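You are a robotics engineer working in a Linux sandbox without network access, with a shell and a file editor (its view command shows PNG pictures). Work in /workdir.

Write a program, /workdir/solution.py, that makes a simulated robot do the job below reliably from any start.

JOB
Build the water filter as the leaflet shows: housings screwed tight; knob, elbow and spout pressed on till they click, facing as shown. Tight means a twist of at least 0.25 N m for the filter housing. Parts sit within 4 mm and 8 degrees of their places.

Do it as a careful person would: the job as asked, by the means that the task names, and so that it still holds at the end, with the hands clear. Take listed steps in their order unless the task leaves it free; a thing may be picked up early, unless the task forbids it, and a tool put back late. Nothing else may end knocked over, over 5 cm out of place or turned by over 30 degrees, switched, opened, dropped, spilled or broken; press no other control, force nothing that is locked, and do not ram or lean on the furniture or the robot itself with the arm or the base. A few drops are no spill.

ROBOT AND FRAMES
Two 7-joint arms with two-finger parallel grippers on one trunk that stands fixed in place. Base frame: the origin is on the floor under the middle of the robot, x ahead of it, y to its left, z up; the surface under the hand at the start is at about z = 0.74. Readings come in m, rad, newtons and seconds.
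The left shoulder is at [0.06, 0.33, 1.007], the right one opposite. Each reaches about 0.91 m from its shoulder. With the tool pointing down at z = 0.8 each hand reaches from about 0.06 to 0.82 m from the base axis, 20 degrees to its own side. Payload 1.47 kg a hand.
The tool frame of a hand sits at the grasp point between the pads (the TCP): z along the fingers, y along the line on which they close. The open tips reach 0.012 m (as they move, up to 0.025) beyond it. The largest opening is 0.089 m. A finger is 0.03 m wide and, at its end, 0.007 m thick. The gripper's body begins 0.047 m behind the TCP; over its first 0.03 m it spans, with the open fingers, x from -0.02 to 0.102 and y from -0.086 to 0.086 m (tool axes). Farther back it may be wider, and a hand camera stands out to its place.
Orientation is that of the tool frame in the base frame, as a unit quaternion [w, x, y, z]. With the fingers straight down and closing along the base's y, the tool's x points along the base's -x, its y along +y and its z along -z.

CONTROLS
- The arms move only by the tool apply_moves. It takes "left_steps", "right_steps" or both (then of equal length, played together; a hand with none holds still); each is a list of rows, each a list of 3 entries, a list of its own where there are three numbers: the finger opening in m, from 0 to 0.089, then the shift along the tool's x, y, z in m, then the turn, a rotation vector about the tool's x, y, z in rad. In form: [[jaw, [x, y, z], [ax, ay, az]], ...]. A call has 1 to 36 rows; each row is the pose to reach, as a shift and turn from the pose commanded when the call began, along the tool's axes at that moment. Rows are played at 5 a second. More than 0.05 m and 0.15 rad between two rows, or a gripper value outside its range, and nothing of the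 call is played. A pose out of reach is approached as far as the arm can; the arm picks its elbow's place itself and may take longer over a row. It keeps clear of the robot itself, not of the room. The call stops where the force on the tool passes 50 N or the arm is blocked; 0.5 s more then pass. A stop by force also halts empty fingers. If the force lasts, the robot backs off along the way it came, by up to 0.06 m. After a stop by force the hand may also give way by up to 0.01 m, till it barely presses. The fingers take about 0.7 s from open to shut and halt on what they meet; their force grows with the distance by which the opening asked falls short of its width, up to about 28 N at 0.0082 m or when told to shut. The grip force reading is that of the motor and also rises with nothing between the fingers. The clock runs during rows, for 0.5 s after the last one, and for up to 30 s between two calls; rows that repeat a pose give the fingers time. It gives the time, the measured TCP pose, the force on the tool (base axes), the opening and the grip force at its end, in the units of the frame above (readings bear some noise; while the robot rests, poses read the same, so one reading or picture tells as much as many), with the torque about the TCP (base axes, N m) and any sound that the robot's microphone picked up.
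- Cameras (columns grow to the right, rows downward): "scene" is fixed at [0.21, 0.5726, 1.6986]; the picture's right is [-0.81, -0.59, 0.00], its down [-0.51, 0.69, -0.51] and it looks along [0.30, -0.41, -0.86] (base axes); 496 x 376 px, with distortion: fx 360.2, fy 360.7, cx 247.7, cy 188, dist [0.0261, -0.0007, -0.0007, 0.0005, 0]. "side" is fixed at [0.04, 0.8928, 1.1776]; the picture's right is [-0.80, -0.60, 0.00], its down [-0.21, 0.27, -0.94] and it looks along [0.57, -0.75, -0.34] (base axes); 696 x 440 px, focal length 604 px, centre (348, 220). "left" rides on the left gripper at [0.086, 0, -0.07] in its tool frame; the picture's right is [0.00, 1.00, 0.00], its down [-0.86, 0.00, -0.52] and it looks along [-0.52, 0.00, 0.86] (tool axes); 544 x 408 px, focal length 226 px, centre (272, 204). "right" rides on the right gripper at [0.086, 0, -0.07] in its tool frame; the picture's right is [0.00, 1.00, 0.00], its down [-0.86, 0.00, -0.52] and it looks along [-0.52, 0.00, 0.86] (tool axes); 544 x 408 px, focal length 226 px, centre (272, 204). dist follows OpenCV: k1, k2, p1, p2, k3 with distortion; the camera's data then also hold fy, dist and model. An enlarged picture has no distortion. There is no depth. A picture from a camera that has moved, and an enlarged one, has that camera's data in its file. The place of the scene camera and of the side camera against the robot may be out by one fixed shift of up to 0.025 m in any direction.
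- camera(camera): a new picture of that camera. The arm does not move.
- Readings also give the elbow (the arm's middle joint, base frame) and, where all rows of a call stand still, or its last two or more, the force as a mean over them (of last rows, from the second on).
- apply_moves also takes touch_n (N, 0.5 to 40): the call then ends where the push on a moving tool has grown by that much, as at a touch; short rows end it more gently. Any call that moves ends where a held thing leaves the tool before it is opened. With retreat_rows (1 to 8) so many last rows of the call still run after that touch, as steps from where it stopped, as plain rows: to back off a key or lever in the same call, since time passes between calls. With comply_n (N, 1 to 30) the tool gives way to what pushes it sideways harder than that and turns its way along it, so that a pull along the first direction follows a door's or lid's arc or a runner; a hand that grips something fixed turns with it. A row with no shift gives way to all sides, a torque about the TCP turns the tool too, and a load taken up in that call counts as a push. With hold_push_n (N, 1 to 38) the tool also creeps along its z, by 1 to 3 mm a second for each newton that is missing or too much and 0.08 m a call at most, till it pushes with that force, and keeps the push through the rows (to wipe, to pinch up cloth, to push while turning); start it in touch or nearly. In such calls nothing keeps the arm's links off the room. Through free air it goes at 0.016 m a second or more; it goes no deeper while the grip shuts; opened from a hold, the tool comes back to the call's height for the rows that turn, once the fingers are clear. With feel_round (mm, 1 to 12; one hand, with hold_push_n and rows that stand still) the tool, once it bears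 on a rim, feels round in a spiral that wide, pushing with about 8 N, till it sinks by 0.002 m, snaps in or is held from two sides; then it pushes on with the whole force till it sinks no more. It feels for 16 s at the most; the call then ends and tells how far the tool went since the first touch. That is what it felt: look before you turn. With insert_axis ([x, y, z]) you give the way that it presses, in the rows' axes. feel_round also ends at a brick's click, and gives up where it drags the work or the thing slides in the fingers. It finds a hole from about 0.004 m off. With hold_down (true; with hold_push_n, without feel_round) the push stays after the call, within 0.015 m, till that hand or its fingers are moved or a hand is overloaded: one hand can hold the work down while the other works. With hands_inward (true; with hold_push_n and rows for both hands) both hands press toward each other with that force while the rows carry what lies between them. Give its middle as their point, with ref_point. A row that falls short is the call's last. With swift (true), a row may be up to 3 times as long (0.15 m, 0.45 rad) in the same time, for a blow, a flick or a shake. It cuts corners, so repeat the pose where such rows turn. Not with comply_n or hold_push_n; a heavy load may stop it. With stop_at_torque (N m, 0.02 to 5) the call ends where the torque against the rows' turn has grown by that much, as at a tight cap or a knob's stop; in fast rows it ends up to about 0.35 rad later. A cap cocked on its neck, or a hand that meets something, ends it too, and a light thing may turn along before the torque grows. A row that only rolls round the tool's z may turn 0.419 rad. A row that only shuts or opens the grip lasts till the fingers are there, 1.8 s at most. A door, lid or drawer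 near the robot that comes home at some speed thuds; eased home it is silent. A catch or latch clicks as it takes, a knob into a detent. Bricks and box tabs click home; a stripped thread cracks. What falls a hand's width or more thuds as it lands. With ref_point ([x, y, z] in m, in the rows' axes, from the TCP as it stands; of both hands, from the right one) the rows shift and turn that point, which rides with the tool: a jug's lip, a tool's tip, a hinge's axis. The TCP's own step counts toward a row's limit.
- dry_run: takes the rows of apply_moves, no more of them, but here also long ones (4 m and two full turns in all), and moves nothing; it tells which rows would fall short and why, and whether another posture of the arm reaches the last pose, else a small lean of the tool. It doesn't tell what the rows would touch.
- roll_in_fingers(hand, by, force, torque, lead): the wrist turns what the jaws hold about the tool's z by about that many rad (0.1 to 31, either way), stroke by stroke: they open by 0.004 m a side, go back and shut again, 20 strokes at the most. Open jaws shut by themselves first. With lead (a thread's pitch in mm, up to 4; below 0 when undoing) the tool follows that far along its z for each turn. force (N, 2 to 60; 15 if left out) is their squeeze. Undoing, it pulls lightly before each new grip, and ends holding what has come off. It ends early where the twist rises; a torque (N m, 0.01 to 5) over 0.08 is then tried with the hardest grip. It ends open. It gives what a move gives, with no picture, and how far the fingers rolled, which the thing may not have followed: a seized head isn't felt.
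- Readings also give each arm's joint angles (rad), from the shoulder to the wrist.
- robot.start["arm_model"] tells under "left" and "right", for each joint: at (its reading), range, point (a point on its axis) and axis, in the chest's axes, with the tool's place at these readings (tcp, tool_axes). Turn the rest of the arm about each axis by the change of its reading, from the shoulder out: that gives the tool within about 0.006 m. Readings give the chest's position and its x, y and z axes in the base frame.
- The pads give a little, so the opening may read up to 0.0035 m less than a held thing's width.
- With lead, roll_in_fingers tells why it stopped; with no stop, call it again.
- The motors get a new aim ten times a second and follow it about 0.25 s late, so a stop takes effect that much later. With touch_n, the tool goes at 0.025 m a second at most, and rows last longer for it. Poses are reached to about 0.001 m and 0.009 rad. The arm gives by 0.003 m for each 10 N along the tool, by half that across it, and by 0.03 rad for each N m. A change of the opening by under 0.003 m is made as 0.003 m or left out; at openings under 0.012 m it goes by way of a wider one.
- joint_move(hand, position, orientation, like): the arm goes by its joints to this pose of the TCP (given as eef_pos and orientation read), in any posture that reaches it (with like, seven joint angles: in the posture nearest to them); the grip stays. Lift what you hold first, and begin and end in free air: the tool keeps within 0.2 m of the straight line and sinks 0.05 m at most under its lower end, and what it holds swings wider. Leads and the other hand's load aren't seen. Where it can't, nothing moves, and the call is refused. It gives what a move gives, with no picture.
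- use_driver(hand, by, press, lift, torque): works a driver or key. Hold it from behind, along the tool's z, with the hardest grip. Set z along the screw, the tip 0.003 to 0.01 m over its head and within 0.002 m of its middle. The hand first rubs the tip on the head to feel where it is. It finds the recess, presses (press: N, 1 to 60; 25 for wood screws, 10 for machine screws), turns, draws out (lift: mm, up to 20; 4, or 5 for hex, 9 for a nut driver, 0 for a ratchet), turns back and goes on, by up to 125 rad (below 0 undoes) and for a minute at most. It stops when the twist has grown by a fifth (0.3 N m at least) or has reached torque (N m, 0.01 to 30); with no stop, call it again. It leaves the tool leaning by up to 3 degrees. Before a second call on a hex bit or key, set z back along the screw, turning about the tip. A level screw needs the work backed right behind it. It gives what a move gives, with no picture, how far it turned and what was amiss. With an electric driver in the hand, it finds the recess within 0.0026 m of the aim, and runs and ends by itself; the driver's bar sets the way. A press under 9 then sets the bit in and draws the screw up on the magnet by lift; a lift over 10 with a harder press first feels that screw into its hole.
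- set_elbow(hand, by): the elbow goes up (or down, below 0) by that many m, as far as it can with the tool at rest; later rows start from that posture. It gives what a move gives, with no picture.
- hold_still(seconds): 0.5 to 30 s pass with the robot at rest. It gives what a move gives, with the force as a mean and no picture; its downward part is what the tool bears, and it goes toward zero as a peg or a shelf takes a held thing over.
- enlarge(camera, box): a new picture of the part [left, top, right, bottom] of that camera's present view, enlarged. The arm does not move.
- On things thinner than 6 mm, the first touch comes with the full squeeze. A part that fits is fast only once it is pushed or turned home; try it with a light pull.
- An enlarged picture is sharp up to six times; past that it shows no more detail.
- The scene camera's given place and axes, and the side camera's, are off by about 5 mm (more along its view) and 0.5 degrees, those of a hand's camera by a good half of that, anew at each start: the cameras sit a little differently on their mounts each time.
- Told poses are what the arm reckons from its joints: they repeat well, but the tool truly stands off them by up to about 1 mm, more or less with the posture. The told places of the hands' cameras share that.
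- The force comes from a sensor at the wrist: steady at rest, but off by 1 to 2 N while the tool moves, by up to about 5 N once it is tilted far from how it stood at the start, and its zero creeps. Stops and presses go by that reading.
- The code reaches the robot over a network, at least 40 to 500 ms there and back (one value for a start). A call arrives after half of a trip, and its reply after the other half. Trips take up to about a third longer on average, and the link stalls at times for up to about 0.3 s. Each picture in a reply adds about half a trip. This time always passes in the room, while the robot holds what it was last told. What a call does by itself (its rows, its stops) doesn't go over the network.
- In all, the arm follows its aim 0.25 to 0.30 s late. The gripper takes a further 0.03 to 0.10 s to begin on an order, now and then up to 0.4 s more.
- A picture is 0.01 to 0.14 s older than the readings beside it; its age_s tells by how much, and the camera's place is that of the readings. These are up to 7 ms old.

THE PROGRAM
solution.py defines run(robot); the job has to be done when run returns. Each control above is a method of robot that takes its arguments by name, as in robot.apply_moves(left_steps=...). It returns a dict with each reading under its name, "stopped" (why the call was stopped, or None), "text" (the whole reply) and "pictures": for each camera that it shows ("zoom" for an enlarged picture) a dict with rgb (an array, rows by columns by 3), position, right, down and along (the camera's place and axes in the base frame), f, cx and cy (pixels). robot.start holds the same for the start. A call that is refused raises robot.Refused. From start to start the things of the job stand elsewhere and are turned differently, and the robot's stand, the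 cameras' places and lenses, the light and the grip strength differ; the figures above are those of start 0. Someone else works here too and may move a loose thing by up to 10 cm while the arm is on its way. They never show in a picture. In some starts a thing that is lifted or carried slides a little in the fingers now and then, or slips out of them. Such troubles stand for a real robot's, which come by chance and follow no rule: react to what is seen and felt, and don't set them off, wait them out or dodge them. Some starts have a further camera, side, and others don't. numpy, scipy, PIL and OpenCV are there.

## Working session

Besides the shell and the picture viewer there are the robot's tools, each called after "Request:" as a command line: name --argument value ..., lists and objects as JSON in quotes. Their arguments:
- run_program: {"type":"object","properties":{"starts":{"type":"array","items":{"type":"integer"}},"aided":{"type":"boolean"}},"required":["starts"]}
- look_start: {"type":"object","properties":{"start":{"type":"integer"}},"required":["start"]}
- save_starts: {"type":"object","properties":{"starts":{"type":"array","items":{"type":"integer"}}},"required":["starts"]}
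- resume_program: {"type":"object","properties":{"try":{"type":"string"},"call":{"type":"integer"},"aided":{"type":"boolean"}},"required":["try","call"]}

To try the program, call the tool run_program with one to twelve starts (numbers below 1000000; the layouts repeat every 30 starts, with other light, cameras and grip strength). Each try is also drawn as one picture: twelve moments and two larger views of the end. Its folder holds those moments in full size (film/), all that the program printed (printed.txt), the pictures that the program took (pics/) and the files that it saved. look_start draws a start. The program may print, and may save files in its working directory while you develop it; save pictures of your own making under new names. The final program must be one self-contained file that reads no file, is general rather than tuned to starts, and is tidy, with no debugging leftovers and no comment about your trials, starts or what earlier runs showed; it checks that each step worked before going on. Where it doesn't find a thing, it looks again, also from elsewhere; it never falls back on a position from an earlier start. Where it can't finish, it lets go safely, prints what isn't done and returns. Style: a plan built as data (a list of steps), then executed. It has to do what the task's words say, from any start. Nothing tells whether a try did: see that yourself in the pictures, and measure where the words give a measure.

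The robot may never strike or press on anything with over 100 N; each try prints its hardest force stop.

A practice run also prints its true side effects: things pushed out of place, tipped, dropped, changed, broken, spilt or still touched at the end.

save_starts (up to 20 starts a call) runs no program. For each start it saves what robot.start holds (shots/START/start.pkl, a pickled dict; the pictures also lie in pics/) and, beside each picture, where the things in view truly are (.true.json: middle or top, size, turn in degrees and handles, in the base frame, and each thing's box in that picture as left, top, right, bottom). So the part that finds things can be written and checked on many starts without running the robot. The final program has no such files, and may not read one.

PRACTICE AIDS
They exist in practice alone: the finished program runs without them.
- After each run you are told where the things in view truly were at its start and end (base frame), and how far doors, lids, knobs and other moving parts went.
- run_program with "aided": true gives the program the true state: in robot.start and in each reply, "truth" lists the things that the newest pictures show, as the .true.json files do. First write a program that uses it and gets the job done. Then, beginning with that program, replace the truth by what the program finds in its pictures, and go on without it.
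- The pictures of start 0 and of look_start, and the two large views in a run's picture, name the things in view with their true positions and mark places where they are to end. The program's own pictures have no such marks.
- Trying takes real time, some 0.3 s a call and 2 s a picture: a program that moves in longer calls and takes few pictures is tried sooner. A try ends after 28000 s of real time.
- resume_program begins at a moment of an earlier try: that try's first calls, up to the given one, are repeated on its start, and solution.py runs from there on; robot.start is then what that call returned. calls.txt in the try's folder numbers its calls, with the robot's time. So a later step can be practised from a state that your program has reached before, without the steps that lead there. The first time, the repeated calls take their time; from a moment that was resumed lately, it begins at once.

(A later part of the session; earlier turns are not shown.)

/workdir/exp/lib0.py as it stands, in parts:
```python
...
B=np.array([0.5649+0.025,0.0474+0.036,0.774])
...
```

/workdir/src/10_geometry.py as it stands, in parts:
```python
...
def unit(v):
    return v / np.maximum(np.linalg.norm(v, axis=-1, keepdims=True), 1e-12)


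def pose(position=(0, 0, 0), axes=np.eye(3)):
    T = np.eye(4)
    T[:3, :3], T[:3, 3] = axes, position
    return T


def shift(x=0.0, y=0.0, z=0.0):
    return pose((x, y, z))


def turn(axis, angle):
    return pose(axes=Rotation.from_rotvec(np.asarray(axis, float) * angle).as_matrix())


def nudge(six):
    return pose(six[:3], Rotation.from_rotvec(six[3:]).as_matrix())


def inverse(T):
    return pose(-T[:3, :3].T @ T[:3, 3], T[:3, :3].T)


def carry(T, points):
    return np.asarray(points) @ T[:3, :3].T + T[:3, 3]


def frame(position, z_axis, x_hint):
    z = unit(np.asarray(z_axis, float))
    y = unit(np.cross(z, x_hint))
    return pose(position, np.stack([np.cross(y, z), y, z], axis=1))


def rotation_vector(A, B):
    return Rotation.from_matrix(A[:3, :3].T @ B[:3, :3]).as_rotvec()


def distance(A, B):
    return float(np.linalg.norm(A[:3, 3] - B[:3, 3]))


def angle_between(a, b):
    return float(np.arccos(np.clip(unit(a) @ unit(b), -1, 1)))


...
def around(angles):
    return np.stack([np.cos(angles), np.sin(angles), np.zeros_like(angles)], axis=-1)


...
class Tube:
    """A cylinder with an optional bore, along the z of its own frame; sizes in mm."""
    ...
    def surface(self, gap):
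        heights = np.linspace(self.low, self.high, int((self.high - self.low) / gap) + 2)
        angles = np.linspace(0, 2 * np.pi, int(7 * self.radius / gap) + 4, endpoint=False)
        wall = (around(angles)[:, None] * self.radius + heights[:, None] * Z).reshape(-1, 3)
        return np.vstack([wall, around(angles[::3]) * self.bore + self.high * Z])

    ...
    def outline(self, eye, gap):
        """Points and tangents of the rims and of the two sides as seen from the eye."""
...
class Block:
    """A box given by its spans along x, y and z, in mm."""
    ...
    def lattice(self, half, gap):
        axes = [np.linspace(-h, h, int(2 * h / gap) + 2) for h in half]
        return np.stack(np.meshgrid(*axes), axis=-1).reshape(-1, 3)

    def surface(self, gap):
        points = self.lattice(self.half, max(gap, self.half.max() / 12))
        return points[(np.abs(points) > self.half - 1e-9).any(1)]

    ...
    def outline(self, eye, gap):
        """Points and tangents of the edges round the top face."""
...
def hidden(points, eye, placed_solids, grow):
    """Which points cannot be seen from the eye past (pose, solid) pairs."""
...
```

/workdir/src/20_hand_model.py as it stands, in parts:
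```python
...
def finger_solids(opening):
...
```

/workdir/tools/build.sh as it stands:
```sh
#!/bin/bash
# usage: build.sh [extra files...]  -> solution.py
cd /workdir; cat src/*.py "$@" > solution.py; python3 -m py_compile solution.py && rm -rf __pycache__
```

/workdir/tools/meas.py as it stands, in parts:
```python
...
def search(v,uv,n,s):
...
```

View /tmp/m1.png

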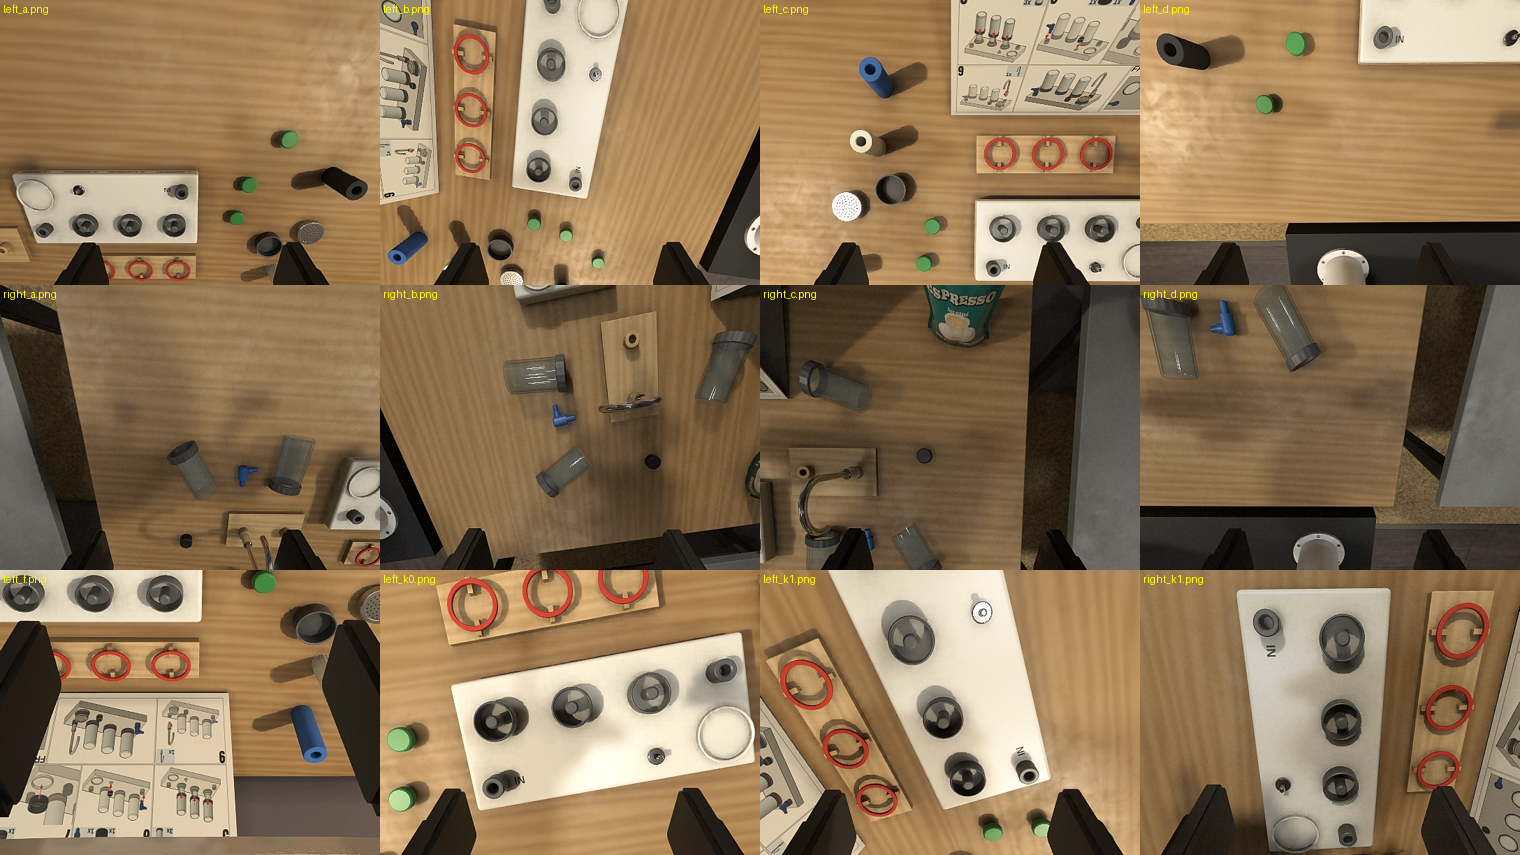

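```bash
cd /workdir
cat > src/30_parts.py <<'EOF'
# ---------------------------------------------------------------- the parts

class Kind:
    """The shape of a part, upright as it is built in, and the ways it can lie on a top."""

    def __init__(self, name, solids, rests=(), round_=True):
        self.name, self.solids, self.round = name, solids, round_
        self.cloud = np.vstack([carry(s.pose, s.surface(7 * MM)) for s in solids])
        self.centre = (self.cloud.min(0) + self.cloud.max(0)) / 2
        self.reach = np.linalg.norm(self.cloud - self.centre, axis=1).max()
        self.height = self.cloud[:, 2].max()
        self.rests = [self.resting(R) for R in rests]

    def resting(self, R):
        """The pose, turned by R, that has its middle over the origin and rests on z = 0."""
        middle = carry(R, self.centre)
        lowest = min(carry(R @ s.pose, s.surface(1.5 * MM))[:, 2].min() for s in self.solids)
        return shift(-middle[0], -middle[1], -lowest) @ R


class Thing:
    def __init__(self, kind, T):
        self.kind, self.pose = kind, T
        self.built_in = False

    @property
    def middle(self):
        return carry(self.pose, self.kind.centre)

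    @property
    def lean(self):
        return angle_between(self.pose[:3, 2], Z)

    def placed_solids(self):
        return [(self.pose, solid) for solid in self.kind.solids]


def spout_solids():
    bend = np.linspace(0, np.pi, 11)
    course = [(0, 0, 31)] + [(35.5 * np.cos(a) - 35.5, 0, 106 + 35.5 * np.sin(a)) for a in bend]
    course = np.array(course + [(-71, 0, 92)], float)
    pipe = [Tube(4.6, 0, np.linalg.norm(b - a), at=a, axis=b - a, edges="sides",
                 colour="grey" if min(a[2], b[2]) > 125 else None) for a, b in zip(course, course[1:])]
    return [Tube(5.5, -14, 0, edges=""), Tube(8.8, 0, 31)] + pipe


UPRIGHT, ON_SIDE, UPSIDE_DOWN = np.eye(4), turn(Y, 90 * DEG), turn(Y, 180 * DEG)
DECK = 32
NECKS = [(0, 85), (0, 0), (0, -85)]
INLET, OUTLET, VALVE, CUP_SEAT = (-71, 100), (10, -165), (-71, -85), (-60, -165)

BASE = Kind("base", [Block((-98, 46), (-196, 126), (0, DECK), colour="white")]
            + [Tube(22, 0, 14.5, 19.8, at=(*at, DECK), colour="dark") for at in NECKS]
            + [Tube(7, 0, 17, at=(*at, DECK), edges="") for at in NECKS]
            + [Tube(12, 0, 17, 5.8, at=(*at, DECK), colour="dark") for at in (INLET, OUTLET)]
            + [Tube(9.8, 0, 2, at=(*VALVE, DECK)), Tube(3.5, 2, 16, at=(*VALVE, DECK), edges=""),
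               Tube(31, 0, 5, 29, at=(*CUP_SEAT, DECK), edges="")], [UPRIGHT], round_=False)
RING = Kind("sealing ring", [Tube(28, 0, 4, 23, colour="red", bevel=0.4)], [UPRIGHT])
CARTRIDGES = {name: Kind(name + " cartridge", [Tube(17.5, 0, 74, 7.7, colour=colour)], [UPRIGHT, ON_SIDE])
              for name, colour in (("white", "pale"), ("black", "dark"), ("blue", "blue"))}
PLUG = Kind("end plug", [Tube(7, 0, 8), Tube(15, 8, 18, colour="green", bevel=0.5)],
            [UPRIGHT, UPSIDE_DOWN, turn(Y, 45 * DEG)])
HOUSING = Kind("filter housing", [Tube(28.5, 0, 13, 24, colour="dark"),
                                  Tube(26, 13, 98, colour="glass", bevel=1)],
               [UPRIGHT, turn(Y, 91.7 * DEG), UPSIDE_DOWN])
KNOB = Kind("tap knob", [Tube(14, 0, 19, colour="dark", bevel=0.6)], [UPRIGHT, ON_SIDE])
ELBOW = Kind("inlet elbow", [Tube(5.5, 0, 16, colour="blue", bevel=0.6),
                             Tube(9.5, 16, 39.5, colour="blue", bevel=0.1),
                             Tube(7.3, 39.5, 42, edges="rims"),
                             Tube(6.5, 8, 17, at=(0, 0, 32), axis=Y, colour="blue", bevel=0.1),
                             Tube(4.5, 17, 30, at=(0, 0, 32), axis=Y, colour="blue", bevel=0.6)],
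             [turn(Y, side * 90 * DEG) @ turn(Z, -side * 9.6 * DEG) for side in (1, -1)], round_=False)
CUP = Kind("drip cup", [Tube(28, 0, 20, 25.3, colour="dark"), Tube(25.3, 0, 2, colour="dark", edges="")],
           [UPRIGHT, UPSIDE_DOWN])
GRATE = Kind("drip grate", [Tube(24.8, 0, 5, edges=""), Tube(28, 5, 15, 23, bevel=0.5),
                            Tube(23, 5, 14, colour="grey", edges="")], [UPRIGHT, UPSIDE_DOWN])
SPOUT = Kind("spout", spout_solids(), round_=False)

BOARD = 11
RACK = Kind("ring rack", [Block((-34, 34), (-126, 126), (0, BOARD), edges="top")]
            + [Block((side * 16, side * 35), (y - 3, y + 3), (BOARD, 21))
               for side in (-1, 1) for y in (-85, 0, 85)], round_=False)
STAND = Kind("spout stand", [Block((-45, 45), (-35, 125), (0, BOARD), edges="top"),
                             Tube(10, BOARD, 25), Tube(10, BOARD, 25, 5.8, at=(0, 90, 0))], round_=False)
LEAFLET = Kind("leaflet", [Block((0, 320), (-210, 210), (-3, 0), turn(Y, -55 * DEG), "white", "top"),
                           Block((0, 180), (-210, 210), (0, 3))], round_=False)


EOF
cat > src/40_vision.py <<'EOF'
# ---------------------------------------------------------------- seeing

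EDGE_FLOOR, EDGE_FULL = 0.008, 0.04
Marks = namedtuple("Marks", "view points pixels normals")


class View:
    """One picture of a hand's camera, with the place that it was taken from."""

    def __init__(self, hand, picture):
        self.hand, self.opening = hand, hand.opening
        axes = np.stack([picture[name] for name in ("right", "down", "along")], axis=1)
        self.told = pose(picture["position"], Rotation.from_matrix(axes).as_matrix())
        self.tool = self.told @ inverse(CAMERA_MOUNT)
        self.focal = picture["f"]
        self.principal = np.array([picture["cx"], picture["cy"]]) - 0.5
        self.rgb = np.asarray(picture["rgb"], np.float32) / 255
        self.size = np.array(self.rgb.shape[1::-1])
        self.smooth = cv2.GaussianBlur(np.sqrt(self.rgb), (0, 0), 0.8)
        self.made = {}

    @property
    def camera(self):
        return self.told @ self.hand.lens_error

    def project(self, points, camera=None):
        local = carry(inverse(self.camera if camera is None else camera), points)
        return self.focal * local[..., :2] / np.maximum(local[..., 2:], 1e-3) + self.principal

    def pixels_per_metre(self, point):
        return self.focal / max(carry(inverse(self.camera), point)[2], 0.03)

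    def inside(self, pixels, margin=1):
        return ((pixels >= margin) & (pixels <= self.size - 1 - margin)).all(-1)

    def lookup(self, layer, pixels):
        cells = np.clip(np.rint(pixels), 0, self.size - 1).astype(int)
        return layer[cells[..., 1], cells[..., 0]]

    def own_solids(self):
        return [(self.tool, solid) for solid in finger_solids(self.opening) + HAND_BODY[:1]]

    def open_sight(self):
        """Where the picture is not covered by the hand itself."""
        if "open" not in self.made:
            mask = np.ones(self.rgb.shape[:2], np.uint8)
            for T, solid in self.own_solids():
                corners = carry(T @ solid.pose, solid.lattice(solid.half + MM, 1))
                hull = cv2.convexHull(np.clip(self.project(corners), -9000, 9000).astype(np.int32))
                cv2.fillConvexPoly(mask, hull, 0)
            mask[[0, -1]] = mask[:, [0, -1]] = 0
            self.made["open"] = mask.astype(bool)
        return self.made["open"]

    def edge_layers(self):
        """Edge strength from 0 to 255, for eight directions of the edge's normal."""
        if "edges" not in self.made:
            gx, gy = (cv2.Sobel(self.smooth, -1, *order, scale=1 / 8) for order in ((1, 0), (0, 1)))
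            layers = []
            for c, s, _ in around(np.arange(8) * np.pi / 8):
                across = np.linalg.norm(c * gx + s * gy, axis=2)
                along = np.linalg.norm(c * gy - s * gx, axis=2)
                ridge = across - along - 0.5 * cv2.GaussianBlur(across, (0, 0), 2.5)
                layers.append(np.sqrt(np.clip((ridge - 0.002) / 0.025, 0, 1)) * 255)
            self.made["edges"] = np.stack(layers).astype(np.uint8)
        return self.made["edges"]

    def colour(self, name):
        if "colours" not in self.made:
            self.made["colours"] = colour_layers(self.rgb, self.open_sight())
        return self.made["colours"][name]

    def marks(self, T, points, tangents):
        """Model edge points that lie in the picture, with their pixels and normals."""
        pixels = self.project(carry(T, points))
        way = unit(self.project(carry(T, points + 1e-4 * tangents)) - pixels)
        keep = self.inside(pixels, 2)
        return Marks(self, points[keep], pixels[keep], way[keep, ::-1] * (1, -1))

    def visible_edges(self, T, kind, screens=()):
        eye = self.camera[:3, 3]
        gap = max(2 * MM, 5 / self.pixels_per_metre(carry(T, kind.centre)))
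        points, tangents = [], []
        for solid in kind.solids:
            p, t = solid.outline(carry(inverse(T @ solid.pose), eye), gap)
            points.append(carry(solid.pose, p))
            tangents.append(t @ solid.pose[:3, :3].T)
        points, tangents = np.vstack(points), np.vstack(tangents)
        placed = carry(T, points)
        keep = self.inside(self.project(placed), 2)
        if keep.any():
            keep &= ~hidden(placed, eye, [(T, s) for s in kind.solids], -0.7 * MM)
            keep &= ~hidden(placed, eye, self.own_solids() + list(screens), 0.0)
        return self.marks(T, points[keep], tangents[keep])

    def trace(self, marks, reach):
        """Search along each mark's normal; gives the edge's offset in pixels and a weight."""
        steps = np.arange(-np.ceil(reach) - 1.5, np.ceil(reach) + 1.6, 0.5)
        line = marks.pixels[:, None] + steps[:, None] * marks.normals[:, None]
        aside = marks.normals[:, None, ::-1] * (1.3, -1.3)
        profile = sum(cv2.remap(self.smooth, (line + k * aside).astype(np.float32), None, cv2.INTER_LINEAR,
                                borderMode=cv2.BORDER_REPLICATE) for k in (-1, 0, 1)) / 3
        slope = np.linalg.norm(profile[:, 2:] - profile[:, :-2], axis=2)
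        before, here, after = slope[:, :-2], slope[:, 1:-1], slope[:, 2:]
        merit = (np.minimum(here, EDGE_FULL) + 0.1 * here) * np.exp(-(steps[2:-2] / reach) ** 2)
        merit *= (here >= before) & (here >= after)
        best = (np.arange(len(merit)), merit.argmax(1))
        bend = np.minimum(before[best] - 2 * here[best] + after[best], -1e-9)
        offset = steps[2:-2][best[1]] + 0.5 * np.clip(0.5 * (before[best] - after[best]) / bend, -1, 1)
        return offset, np.clip((here[best] - EDGE_FLOOR) / EDGE_FULL, 0, 1) * (merit[best] > 0)


def settle(start, spread, reaches, gather, pixels_of):
    """Move parameters till model edges lie on picture edges.

    spread holds each parameter's prior deviation (0 keeps it fixed); gather(x) gives the
    marks, and pixels_of(x, i, marks) the pixels of the i-th of them. Each reach (in m) is
    one round of search. Returns the parameters and the share of marks that met an edge.
    """
    x, free = np.array(start, float), np.flatnonzero(spread)
    prior = np.diag(1 / np.asarray(spread, float)[free] ** 2)
    support = 0.0
    for reach in reaches:
        rows = []
        for i, (marks, scale) in enumerate(gather(x)):
            if len(marks.points) == 0:
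                continue
            span = float(np.clip(reach * scale, 2, 30))
            offset, weight = marks.view.trace(marks, span)
            slopes = [((pixels_of(x + 1e-5 * np.eye(len(x))[k], i, marks) - marks.pixels)
                       * marks.normals).sum(1) / 1e-5 for k in free]
            close = max(0.9, 0.35 * MM * scale)
            rows.append(np.column_stack([offset, weight, np.full(len(offset), span),
                                         np.full(len(offset), close)] + slopes))
        if not rows:
            return x, 0.0
        table = np.vstack(rows)
        (offset, weight, span, close), J = table[:, :4].T, table[:, 4:]
        step = np.zeros(len(free))
        for width in (0.6, 0.4, 0.3, 0.25):
            w = weight / (1 + ((offset - J @ step) / (width * span)) ** 2) ** 2 / close ** 2
            step = np.linalg.solve(J.T @ (J * w[:, None]) + prior, J.T @ (w * offset) - prior @ x[free])
        x[free] += step
        support = float(np.mean(np.minimum(3 * weight, 1) * (np.abs(offset - J @ step) < close)))
    return x, support


def moved(T, kind, six, axes):
    """T shifted and turned about the part's middle, along and about the given axes."""
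    pivot = pose(carry(T, kind.centre), axes)
    return pivot @ nudge(six) @ inverse(pivot) @ T


def fit(kind, T, views, spread, reaches=(2, 1.2, 0.7), screens=(), axes=np.eye(3), begin=None):
    """Refine a pose; spread is in mm and degrees. Returns the pose and its edge support."""
    def gather(x):
        S = moved(T, kind, x, axes)
        return [(v.visible_edges(S, kind, screens), v.pixels_per_metre(carry(S, kind.centre))) for v in views]

    def pixels_of(x, _, marks):
        return marks.view.project(carry(moved(T, kind, x, axes), marks.points))

    spread = np.array(spread, float) * np.repeat([MM, DEG], 3)
    x, support = settle(np.zeros(6) if begin is None else begin, spread, np.array(reaches) * MM,
                        gather, pixels_of)
    return moved(T, kind, x, axes), support


def sweep(kind, T, views, spans, screens=(), axes=np.eye(3)):
    """Try a grid of small moves (spans in mm and degrees); gives the one that meets most edges."""
    marks = [m for m in (v.visible_edges(T, kind, screens) for v in views) if len(m.points)]
    if not marks:
        return np.zeros(6)
    pixel = 1 / max(m.view.pixels_per_metre(carry(T, kind.centre)) for m in marks)
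    spans = np.array(spans, float) * np.repeat([MM, DEG], 3)
    steps = np.repeat([pixel, pixel / kind.reach], 3) * 1.2
    while np.prod(2 * np.ceil(spans / steps) + 1) > 4000:
        steps *= 1.15
    grid = np.array(list(product(*(np.linspace(-s, s, 2 * int(np.ceil(s / d)) + 1) for s, d in zip(spans, steps)))))
    total = np.zeros(len(grid))
    for m in marks:
        some = slice(None, None, len(m.points) // 120 + 1)
        points, pixels, normals = m.points[some], m.pixels[some], m.normals[some]
        slopes = np.stack([m.view.project(carry(moved(T, kind, 1e-5 * e, axes), points)) - pixels
                           for e in np.eye(6)]) / 1e-5
        cells = np.clip(np.rint(pixels + np.tensordot(grid, slopes, 1)), 0, m.view.size - 1).astype(int)
        bins = np.rint(np.arctan2(normals[:, 1], normals[:, 0]) * 8 / np.pi).astype(int) % 8
        slack = int(steps[0] * m.view.pixels_per_metre(carry(T, kind.centre)) / 2.5)
        layers = m.view.edge_layers()
        if slack:
            layers = np.stack([cv2.dilate(layer, np.ones((2 * slack + 1,) * 2, np.uint8)) for layer in layers])
        total += layers[bins, cells[..., 1], cells[..., 0]].mean(1) * len(m.points)
    return grid[total.argmax()]


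def locate(kind, T, views, spans, screens=(), axes=np.eye(3)):
    """Find a part within the spans (mm and degrees) of a guessed pose."""
    begin = sweep(kind, T, views, spans, screens, axes)
    return fit(kind, T, views, spans, screens=screens, axes=axes, begin=begin)


EOF
cat > src/50_motion.py <<'EOF'
# ---------------------------------------------------------------- moving

DOWNWARD = np.diag([-1.0, 1.0, -1.0, 1.0])
ROLL_LIMIT = 152 * DEG


def tool_pose(position, yaw, pitch=0.0):
    """Fingers down, closing level. At yaw 0 the camera is nearest to the robot, and a
    pitch above 0 swings the fingers toward the camera's side."""
    return pose(position) @ turn(Z, yaw) @ DOWNWARD @ turn(Y, pitch)


class Hand:
    """One arm with its gripper and camera."""

    def __init__(self, robot, side):
        self.robot, self.side = robot, side
        self.sign = 1 if side == "left" else -1
        self.shoulder = np.array(robot.start["chest position"]) + robot.start["arm_model"][side]["point"][0]
        self.lens_error = np.eye(4)
        self.held, self.hold = None, None
        self.read(robot.start)
        self.jaw = min(self.opening, WIDEST)

    def read(self, reply):
        if self.side + "_eef_pos" in reply:
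            w, x, y, z = reply[self.side + "_orientation"]
            self.pose = pose(reply[self.side + "_eef_pos"], Rotation.from_quat([x, y, z, w]).as_matrix())
            self.opening = reply[self.side + "_grip_width"]
            self.force = np.array(reply[self.side + "_wrist_force"])
            self.torque = np.array(reply[self.side + "_wrist_torque"])
        if self.held:
            self.held.pose = self.pose @ self.hold
        return reply

    def posture(self, T):
        """The wrist's middle, its way out from the shoulder, and the roll of the last joint."""
        z = T[:3, 2]
        flange = T[:3, 3] - WRIST_BACK * z
        outward = unit(flange - self.shoulder - z * ((flange - self.shoulder) @ z))
        roll = np.arctan2(np.cross(outward, T[:3, 0]) @ z, outward @ T[:3, 0])
        return flange - WRIST_ASIDE * outward, outward, roll

    def with_roll(self, position, z, roll):
        outward = self.posture(frame(position, z, (0.3, 0.5, 0.8)))[1]
        return frame(position, z, outward) @ turn(Z, roll)

    def stretch(self, T):
        return np.linalg.norm(self.posture(T)[0] - self.shoulder) / (UPPER_ARM + FOREARM)

    def reaches(self, T):
        wrist, _, roll = self.posture(T)
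        offset = wrist - self.shoulder
        return (np.linalg.norm(offset) < 0.975 * (UPPER_ARM + FOREARM) and np.hypot(*offset[:2]) > 0.13
                and wrist[0] > 0.12 and abs(roll) < ROLL_LIMIT)

    def between(self, A, B, step=0.048, swing=0.145):
        """Poses from A to B, B included, that never roll the wrist through its stop."""
        first, last = self.posture(A)[2], self.posture(B)[2]
        if abs(first) > 160 * DEG and first * self.sign < 0:
            first += 2 * np.pi * self.sign
        axis, lean = unit(np.cross(A[:3, 2], B[:3, 2])), angle_between(A[:3, 2], B[:3, 2])
        count = max(1, int(np.ceil(distance(A, B) / step)))
        while True:
            poses = [self.with_roll(A[:3, 3] + s * (B[:3, 3] - A[:3, 3]),
                                    carry(turn(axis, s * lean), A[:3, 2]), first + s * (last - first))
                     for s in np.arange(1, count + 1) / count]
            worst = max(np.linalg.norm(rotation_vector(P, Q)) for P, Q in zip([A] + poses, poses))
            if worst <= swing or count > 80:
                return poses
            count = max(count + 1, int(count * min(worst / swing, 2)))

    def rows(self, poses):
        back = inverse(self.pose)
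        return [[float(self.jaw), (back @ T)[:3, 3].tolist(), rotation_vector(self.pose, T).tolist()] for T in poses]

    def play(self, poses, **options):
        """Go through the poses, in as many calls as they need; gives the last reply."""
        while True:
            count = 1
            while count < min(len(poses), 36) and np.linalg.norm(rotation_vector(self.pose, poses[count])) < 2.9:
                count += 1
            reply = self.read(self.robot.apply_moves(**{self.side + "_steps": self.rows(poses[:count])}, **options))
            poses = poses[count:]
            if reply["stopped"] or not poses:
                return reply
            poses = self.between(self.pose, poses[0]) + poses[1:]

    def go(self, T, step=0.048, rest=0, **options):
        return self.play(self.between(self.pose, T, step) + [T] * rest, **options)

    def set_jaw(self, opening):
        self.jaw = float(np.clip(opening, 0, WIDEST))
        return self.play([self.pose])

    def picture(self, box):
        reply = self.read(self.robot.enlarge(camera=self.side, box=[int(round(b)) for b in box]))
        return View(self, reply["pictures"]["zoom"])

    def wide_view(self):
        return self.picture((78, 0, 466, 291))

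    def view_of(self, points, margin):
        """An enlarged picture that holds the points and a margin (m) round them."""
        local = carry(inverse(self.pose @ CAMERA_MOUNT), np.atleast_2d(points))
        scale = 226.4 / np.maximum(local[:, 2:], 0.03)
        pixels = local[:, :2] * scale + (272, 204)
        low, high = (pixels - margin * scale).min(0), (pixels + margin * scale).max(0)
        half = np.array([4, 3]) * np.clip(np.ceil(max((high - low) / (8, 6))), 12, 68)
        middle = np.rint(np.clip((low + high) / 2, half, (544, 408) - half))
        return self.picture(np.concatenate([middle - half, middle + half]))


def aimed(point, camera_at, yaw):
    """The tool pose whose camera stands at camera_at and has the point a little above its middle."""
    R = tool_pose((0, 0, 0), yaw)
    way = carry(inverse(R), np.asarray(point) - camera_at)
    R = R @ turn(Y, np.arctan2(way[0], way[2]) + 22 * DEG)
    return pose(camera_at) @ R @ pose(-CAMERA_MOUNT[:3, 3])


EOF
cat > exp/dbg.py <<'EOF'
# ---- development hooks
import pickle, time
np.set_printoptions(precision=4, suppress=True, linewidth=200)
_views = []
_oldpic = Hand.picture
def _pic(self, box):
    v = _oldpic(self, box)
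    _views.append(v)
    pickle.dump(dict(side=self.side, opening=v.opening, lens=self.lens_error, pic=dict(rgb=(v.rgb*255).round().astype('u1'), position=v.told[:3,3], right=v.told[:3,0], down=v.told[:3,1], along=v.told[:3,2], f=v.focal, cx=v.principal[0]+.5, cy=v.principal[1]+.5)), open('v%03d.pkl' % len(_views), 'wb'))
    v.number = len(_views)
    return v
Hand.picture = _pic
EOF
cat > exp/e8.py <<'EOF'
def run(robot):
    H=[Hand(robot,'left'),Hand(robot,'right')]
    rings=[t['centre'] for t in robot.start['truth'] if t['name']=='sealing ring']; b=np.mean(rings,0)-[0.14,0,-0.01]
    for h in H:
        s=h.sign
        for cam,at,yaw in [((0.38,0.27,1.15),(0.58,0.27,0.74),0),((0.56,0.2,1.2),(0.56,0.3,0.74),90),((0.7,0.4,1.16),(0.7,0.4,0.74),180),((0.47,0.42,1.16),(0.45,0.42,0.74),180)]:
            T=aimed(np.array(at)*(1,s,1),np.array(cam)*(1,s,1),yaw*s*DEG); r=h.go(T); h.wide_view()
            if distance(h.pose,T)>0.004: print('short',h.side,cam,r['text'][-300:])
        for off,yaw in [((-0.02,0.02,0.29),170),((0.0,-0.1,0.27),80),((-0.14,0.03,0.24),15)]:
            T=aimed(b,b+np.array(off)*(1,s,1),yaw*s*DEG); r=h.go(T,rest=1); h.picture((108,24,436,270))
            if distance(h.pose,T)>0.004: print('short',h.side,off,r['text'][-300:])
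        h.jaw=0.056; h.go(tool_pose((0.35,0.42*s,1.0),40*s*DEG)); h.picture((172,215,372,365)); h.jaw=0.089
    pickle.dump(robot.start['truth'],open('truth.pkl','wb'))
    if abs(b[1]-0.025)<0.002:
        h=H[0]; T=tool_pose((0.5,0.3,0.95),60*DEG); h.go(T)
        def e(): print(np.round((h.pose[:3,3]-T[:3,3])*1000,1),np.round(rotation_vector(T,h.pose)*1000))
        e()
        for k in range(3): h.read(robot.hold_still(seconds=0.5)); e()
        for k in range(3): h.go(T); e()
        for d in (0.0005,0.001,-0.001): T=shift(d,d,0)@T; h.go(T); e()
        T=shift(0,0,-0.04)@T; h.go(T,step=0.01); e(); h.read(robot.hold_still(seconds=0.5)); e()
        print(list(robot.enlarge(camera='left',box=[0,0,100,75])))
EOF
tools/build.sh exp/dbg.py exp/e8.py
```

```text
(no output)
```

Request:
run_program --starts '[0]' --aided true

```text
start 0: the program ran to its end; ended at 62 s after 45 calls; force stops 0; side effects: none; picture: runs/011_start0/film.png
truly, at the start (base frame, m): sealing ring middle [0.717, 0.11, 0.762], turned -94.0 degrees; white cartridge middle [0.474, 0.524, 0.777], turned 176.0 degrees; end plug middle [0.429, 0.314, 0.749], turned 124.0 degrees; sealing ring middle [0.711, 0.025, 0.762], turned -94.0 degrees; black cartridge middle [0.638, 0.265, 0.777], turned -27.0 degrees; end plug middle [0.43, 0.169, 0.749], turned 24.0 degrees; sealing ring middle [0.705, -0.06, 0.762], turned -94.0 degrees; blue cartridge middle [0.56, 0.388, 0.777], turned 143.0 degrees; end plug middle [0.752, 0.371, 0.749], turned -52.0 degrees; drip cup middle [0.831, 0.449, 0.75], turned 58.0 degrees; drip grate middle [0.601, 0.532, 0.747], turned 105.0 degrees; filter housing middle [0.525, -0.185, 0.789], turned -90.0 degrees; filter housing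 middle [0.351, -0.035, 0.767], turned 85.0 degrees; filter housing middle [0.329, -0.185, 0.767], turned -130.0 degrees; tap knob middle [0.765, -0.244, 0.749], turned 132.0 degrees; inlet elbow middle [0.449, -0.351, 0.748], turned -37.0 degrees
truly, at the end (base frame, m): sealing ring middle [0.717, 0.11, 0.762], turned -94.0 degrees; white cartridge middle [0.474, 0.524, 0.777], turned 176.0 degrees; end plug middle [0.429, 0.314, 0.749], turned 124.0 degrees; sealing ring middle [0.711, 0.025, 0.762], turned -94.0 degrees; black cartridge middle [0.638, 0.265, 0.777], turned -27.0 degrees; end plug middle [0.43, 0.169, 0.749], turned 24.0 degrees; sealing ring middle [0.705, -0.06, 0.762], turned -94.0 degrees; blue cartridge middle [0.56, 0.388, 0.777], turned 143.0 degrees; end plug middle [0.752, 0.371, 0.749], turned -52.0 degrees; drip cup middle [0.831, 0.449, 0.75], turned 58.0 degrees; drip grate middle [0.601, 0.532, 0.747], turned 105.0 degrees; filter housing middle [0.525, -0.185, 0.789], turned -90.0 degrees; filter housing middle [0.351, -0.035, 0.767], turned 85.0 degrees; filter housing middle [0.329, -0.185, 0.767], turned -130.0 degrees; tap knob middle [0.765, -0.244, 0.749], turned 132.0 degrees; inlet elbow middle [0.449, -0.351, 0.748], turned -37.0 degrees
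[-1.2  1.5  0.8] [ 6.  6. -0.]
[-1.2  1.4  1. ] [ 6.  6. -0.]
[-1.2  1.4  1. ] [ 6.  6. -0.]
[-1.2  1.4  1. ] [ 6.  6. -0.]
[ 1.  -0.9 -0.2] [ 1. -6.  3.]
[-0.1  0.  -0.1] [-1.  2. -0.]
[-0.1 -0.1  0. ] [-1.  2.  2.]
[0.3 0.3 0. ] [-1.  2.  2.]
[ 0.2 -0.2 -0.1] [ 2. -8. -7.]
[ 0.2  0.1 -0.2] [-1.  2.  2.]
[-0.3 -0.1  0.6] [-1.  2.  2.]
[-0.4  0.   0.7] [-1.  2.  2.]
['stopped', 'text', '5.44 times; it has an f, cx and cy of its own', 'truth', 'pictures']
```

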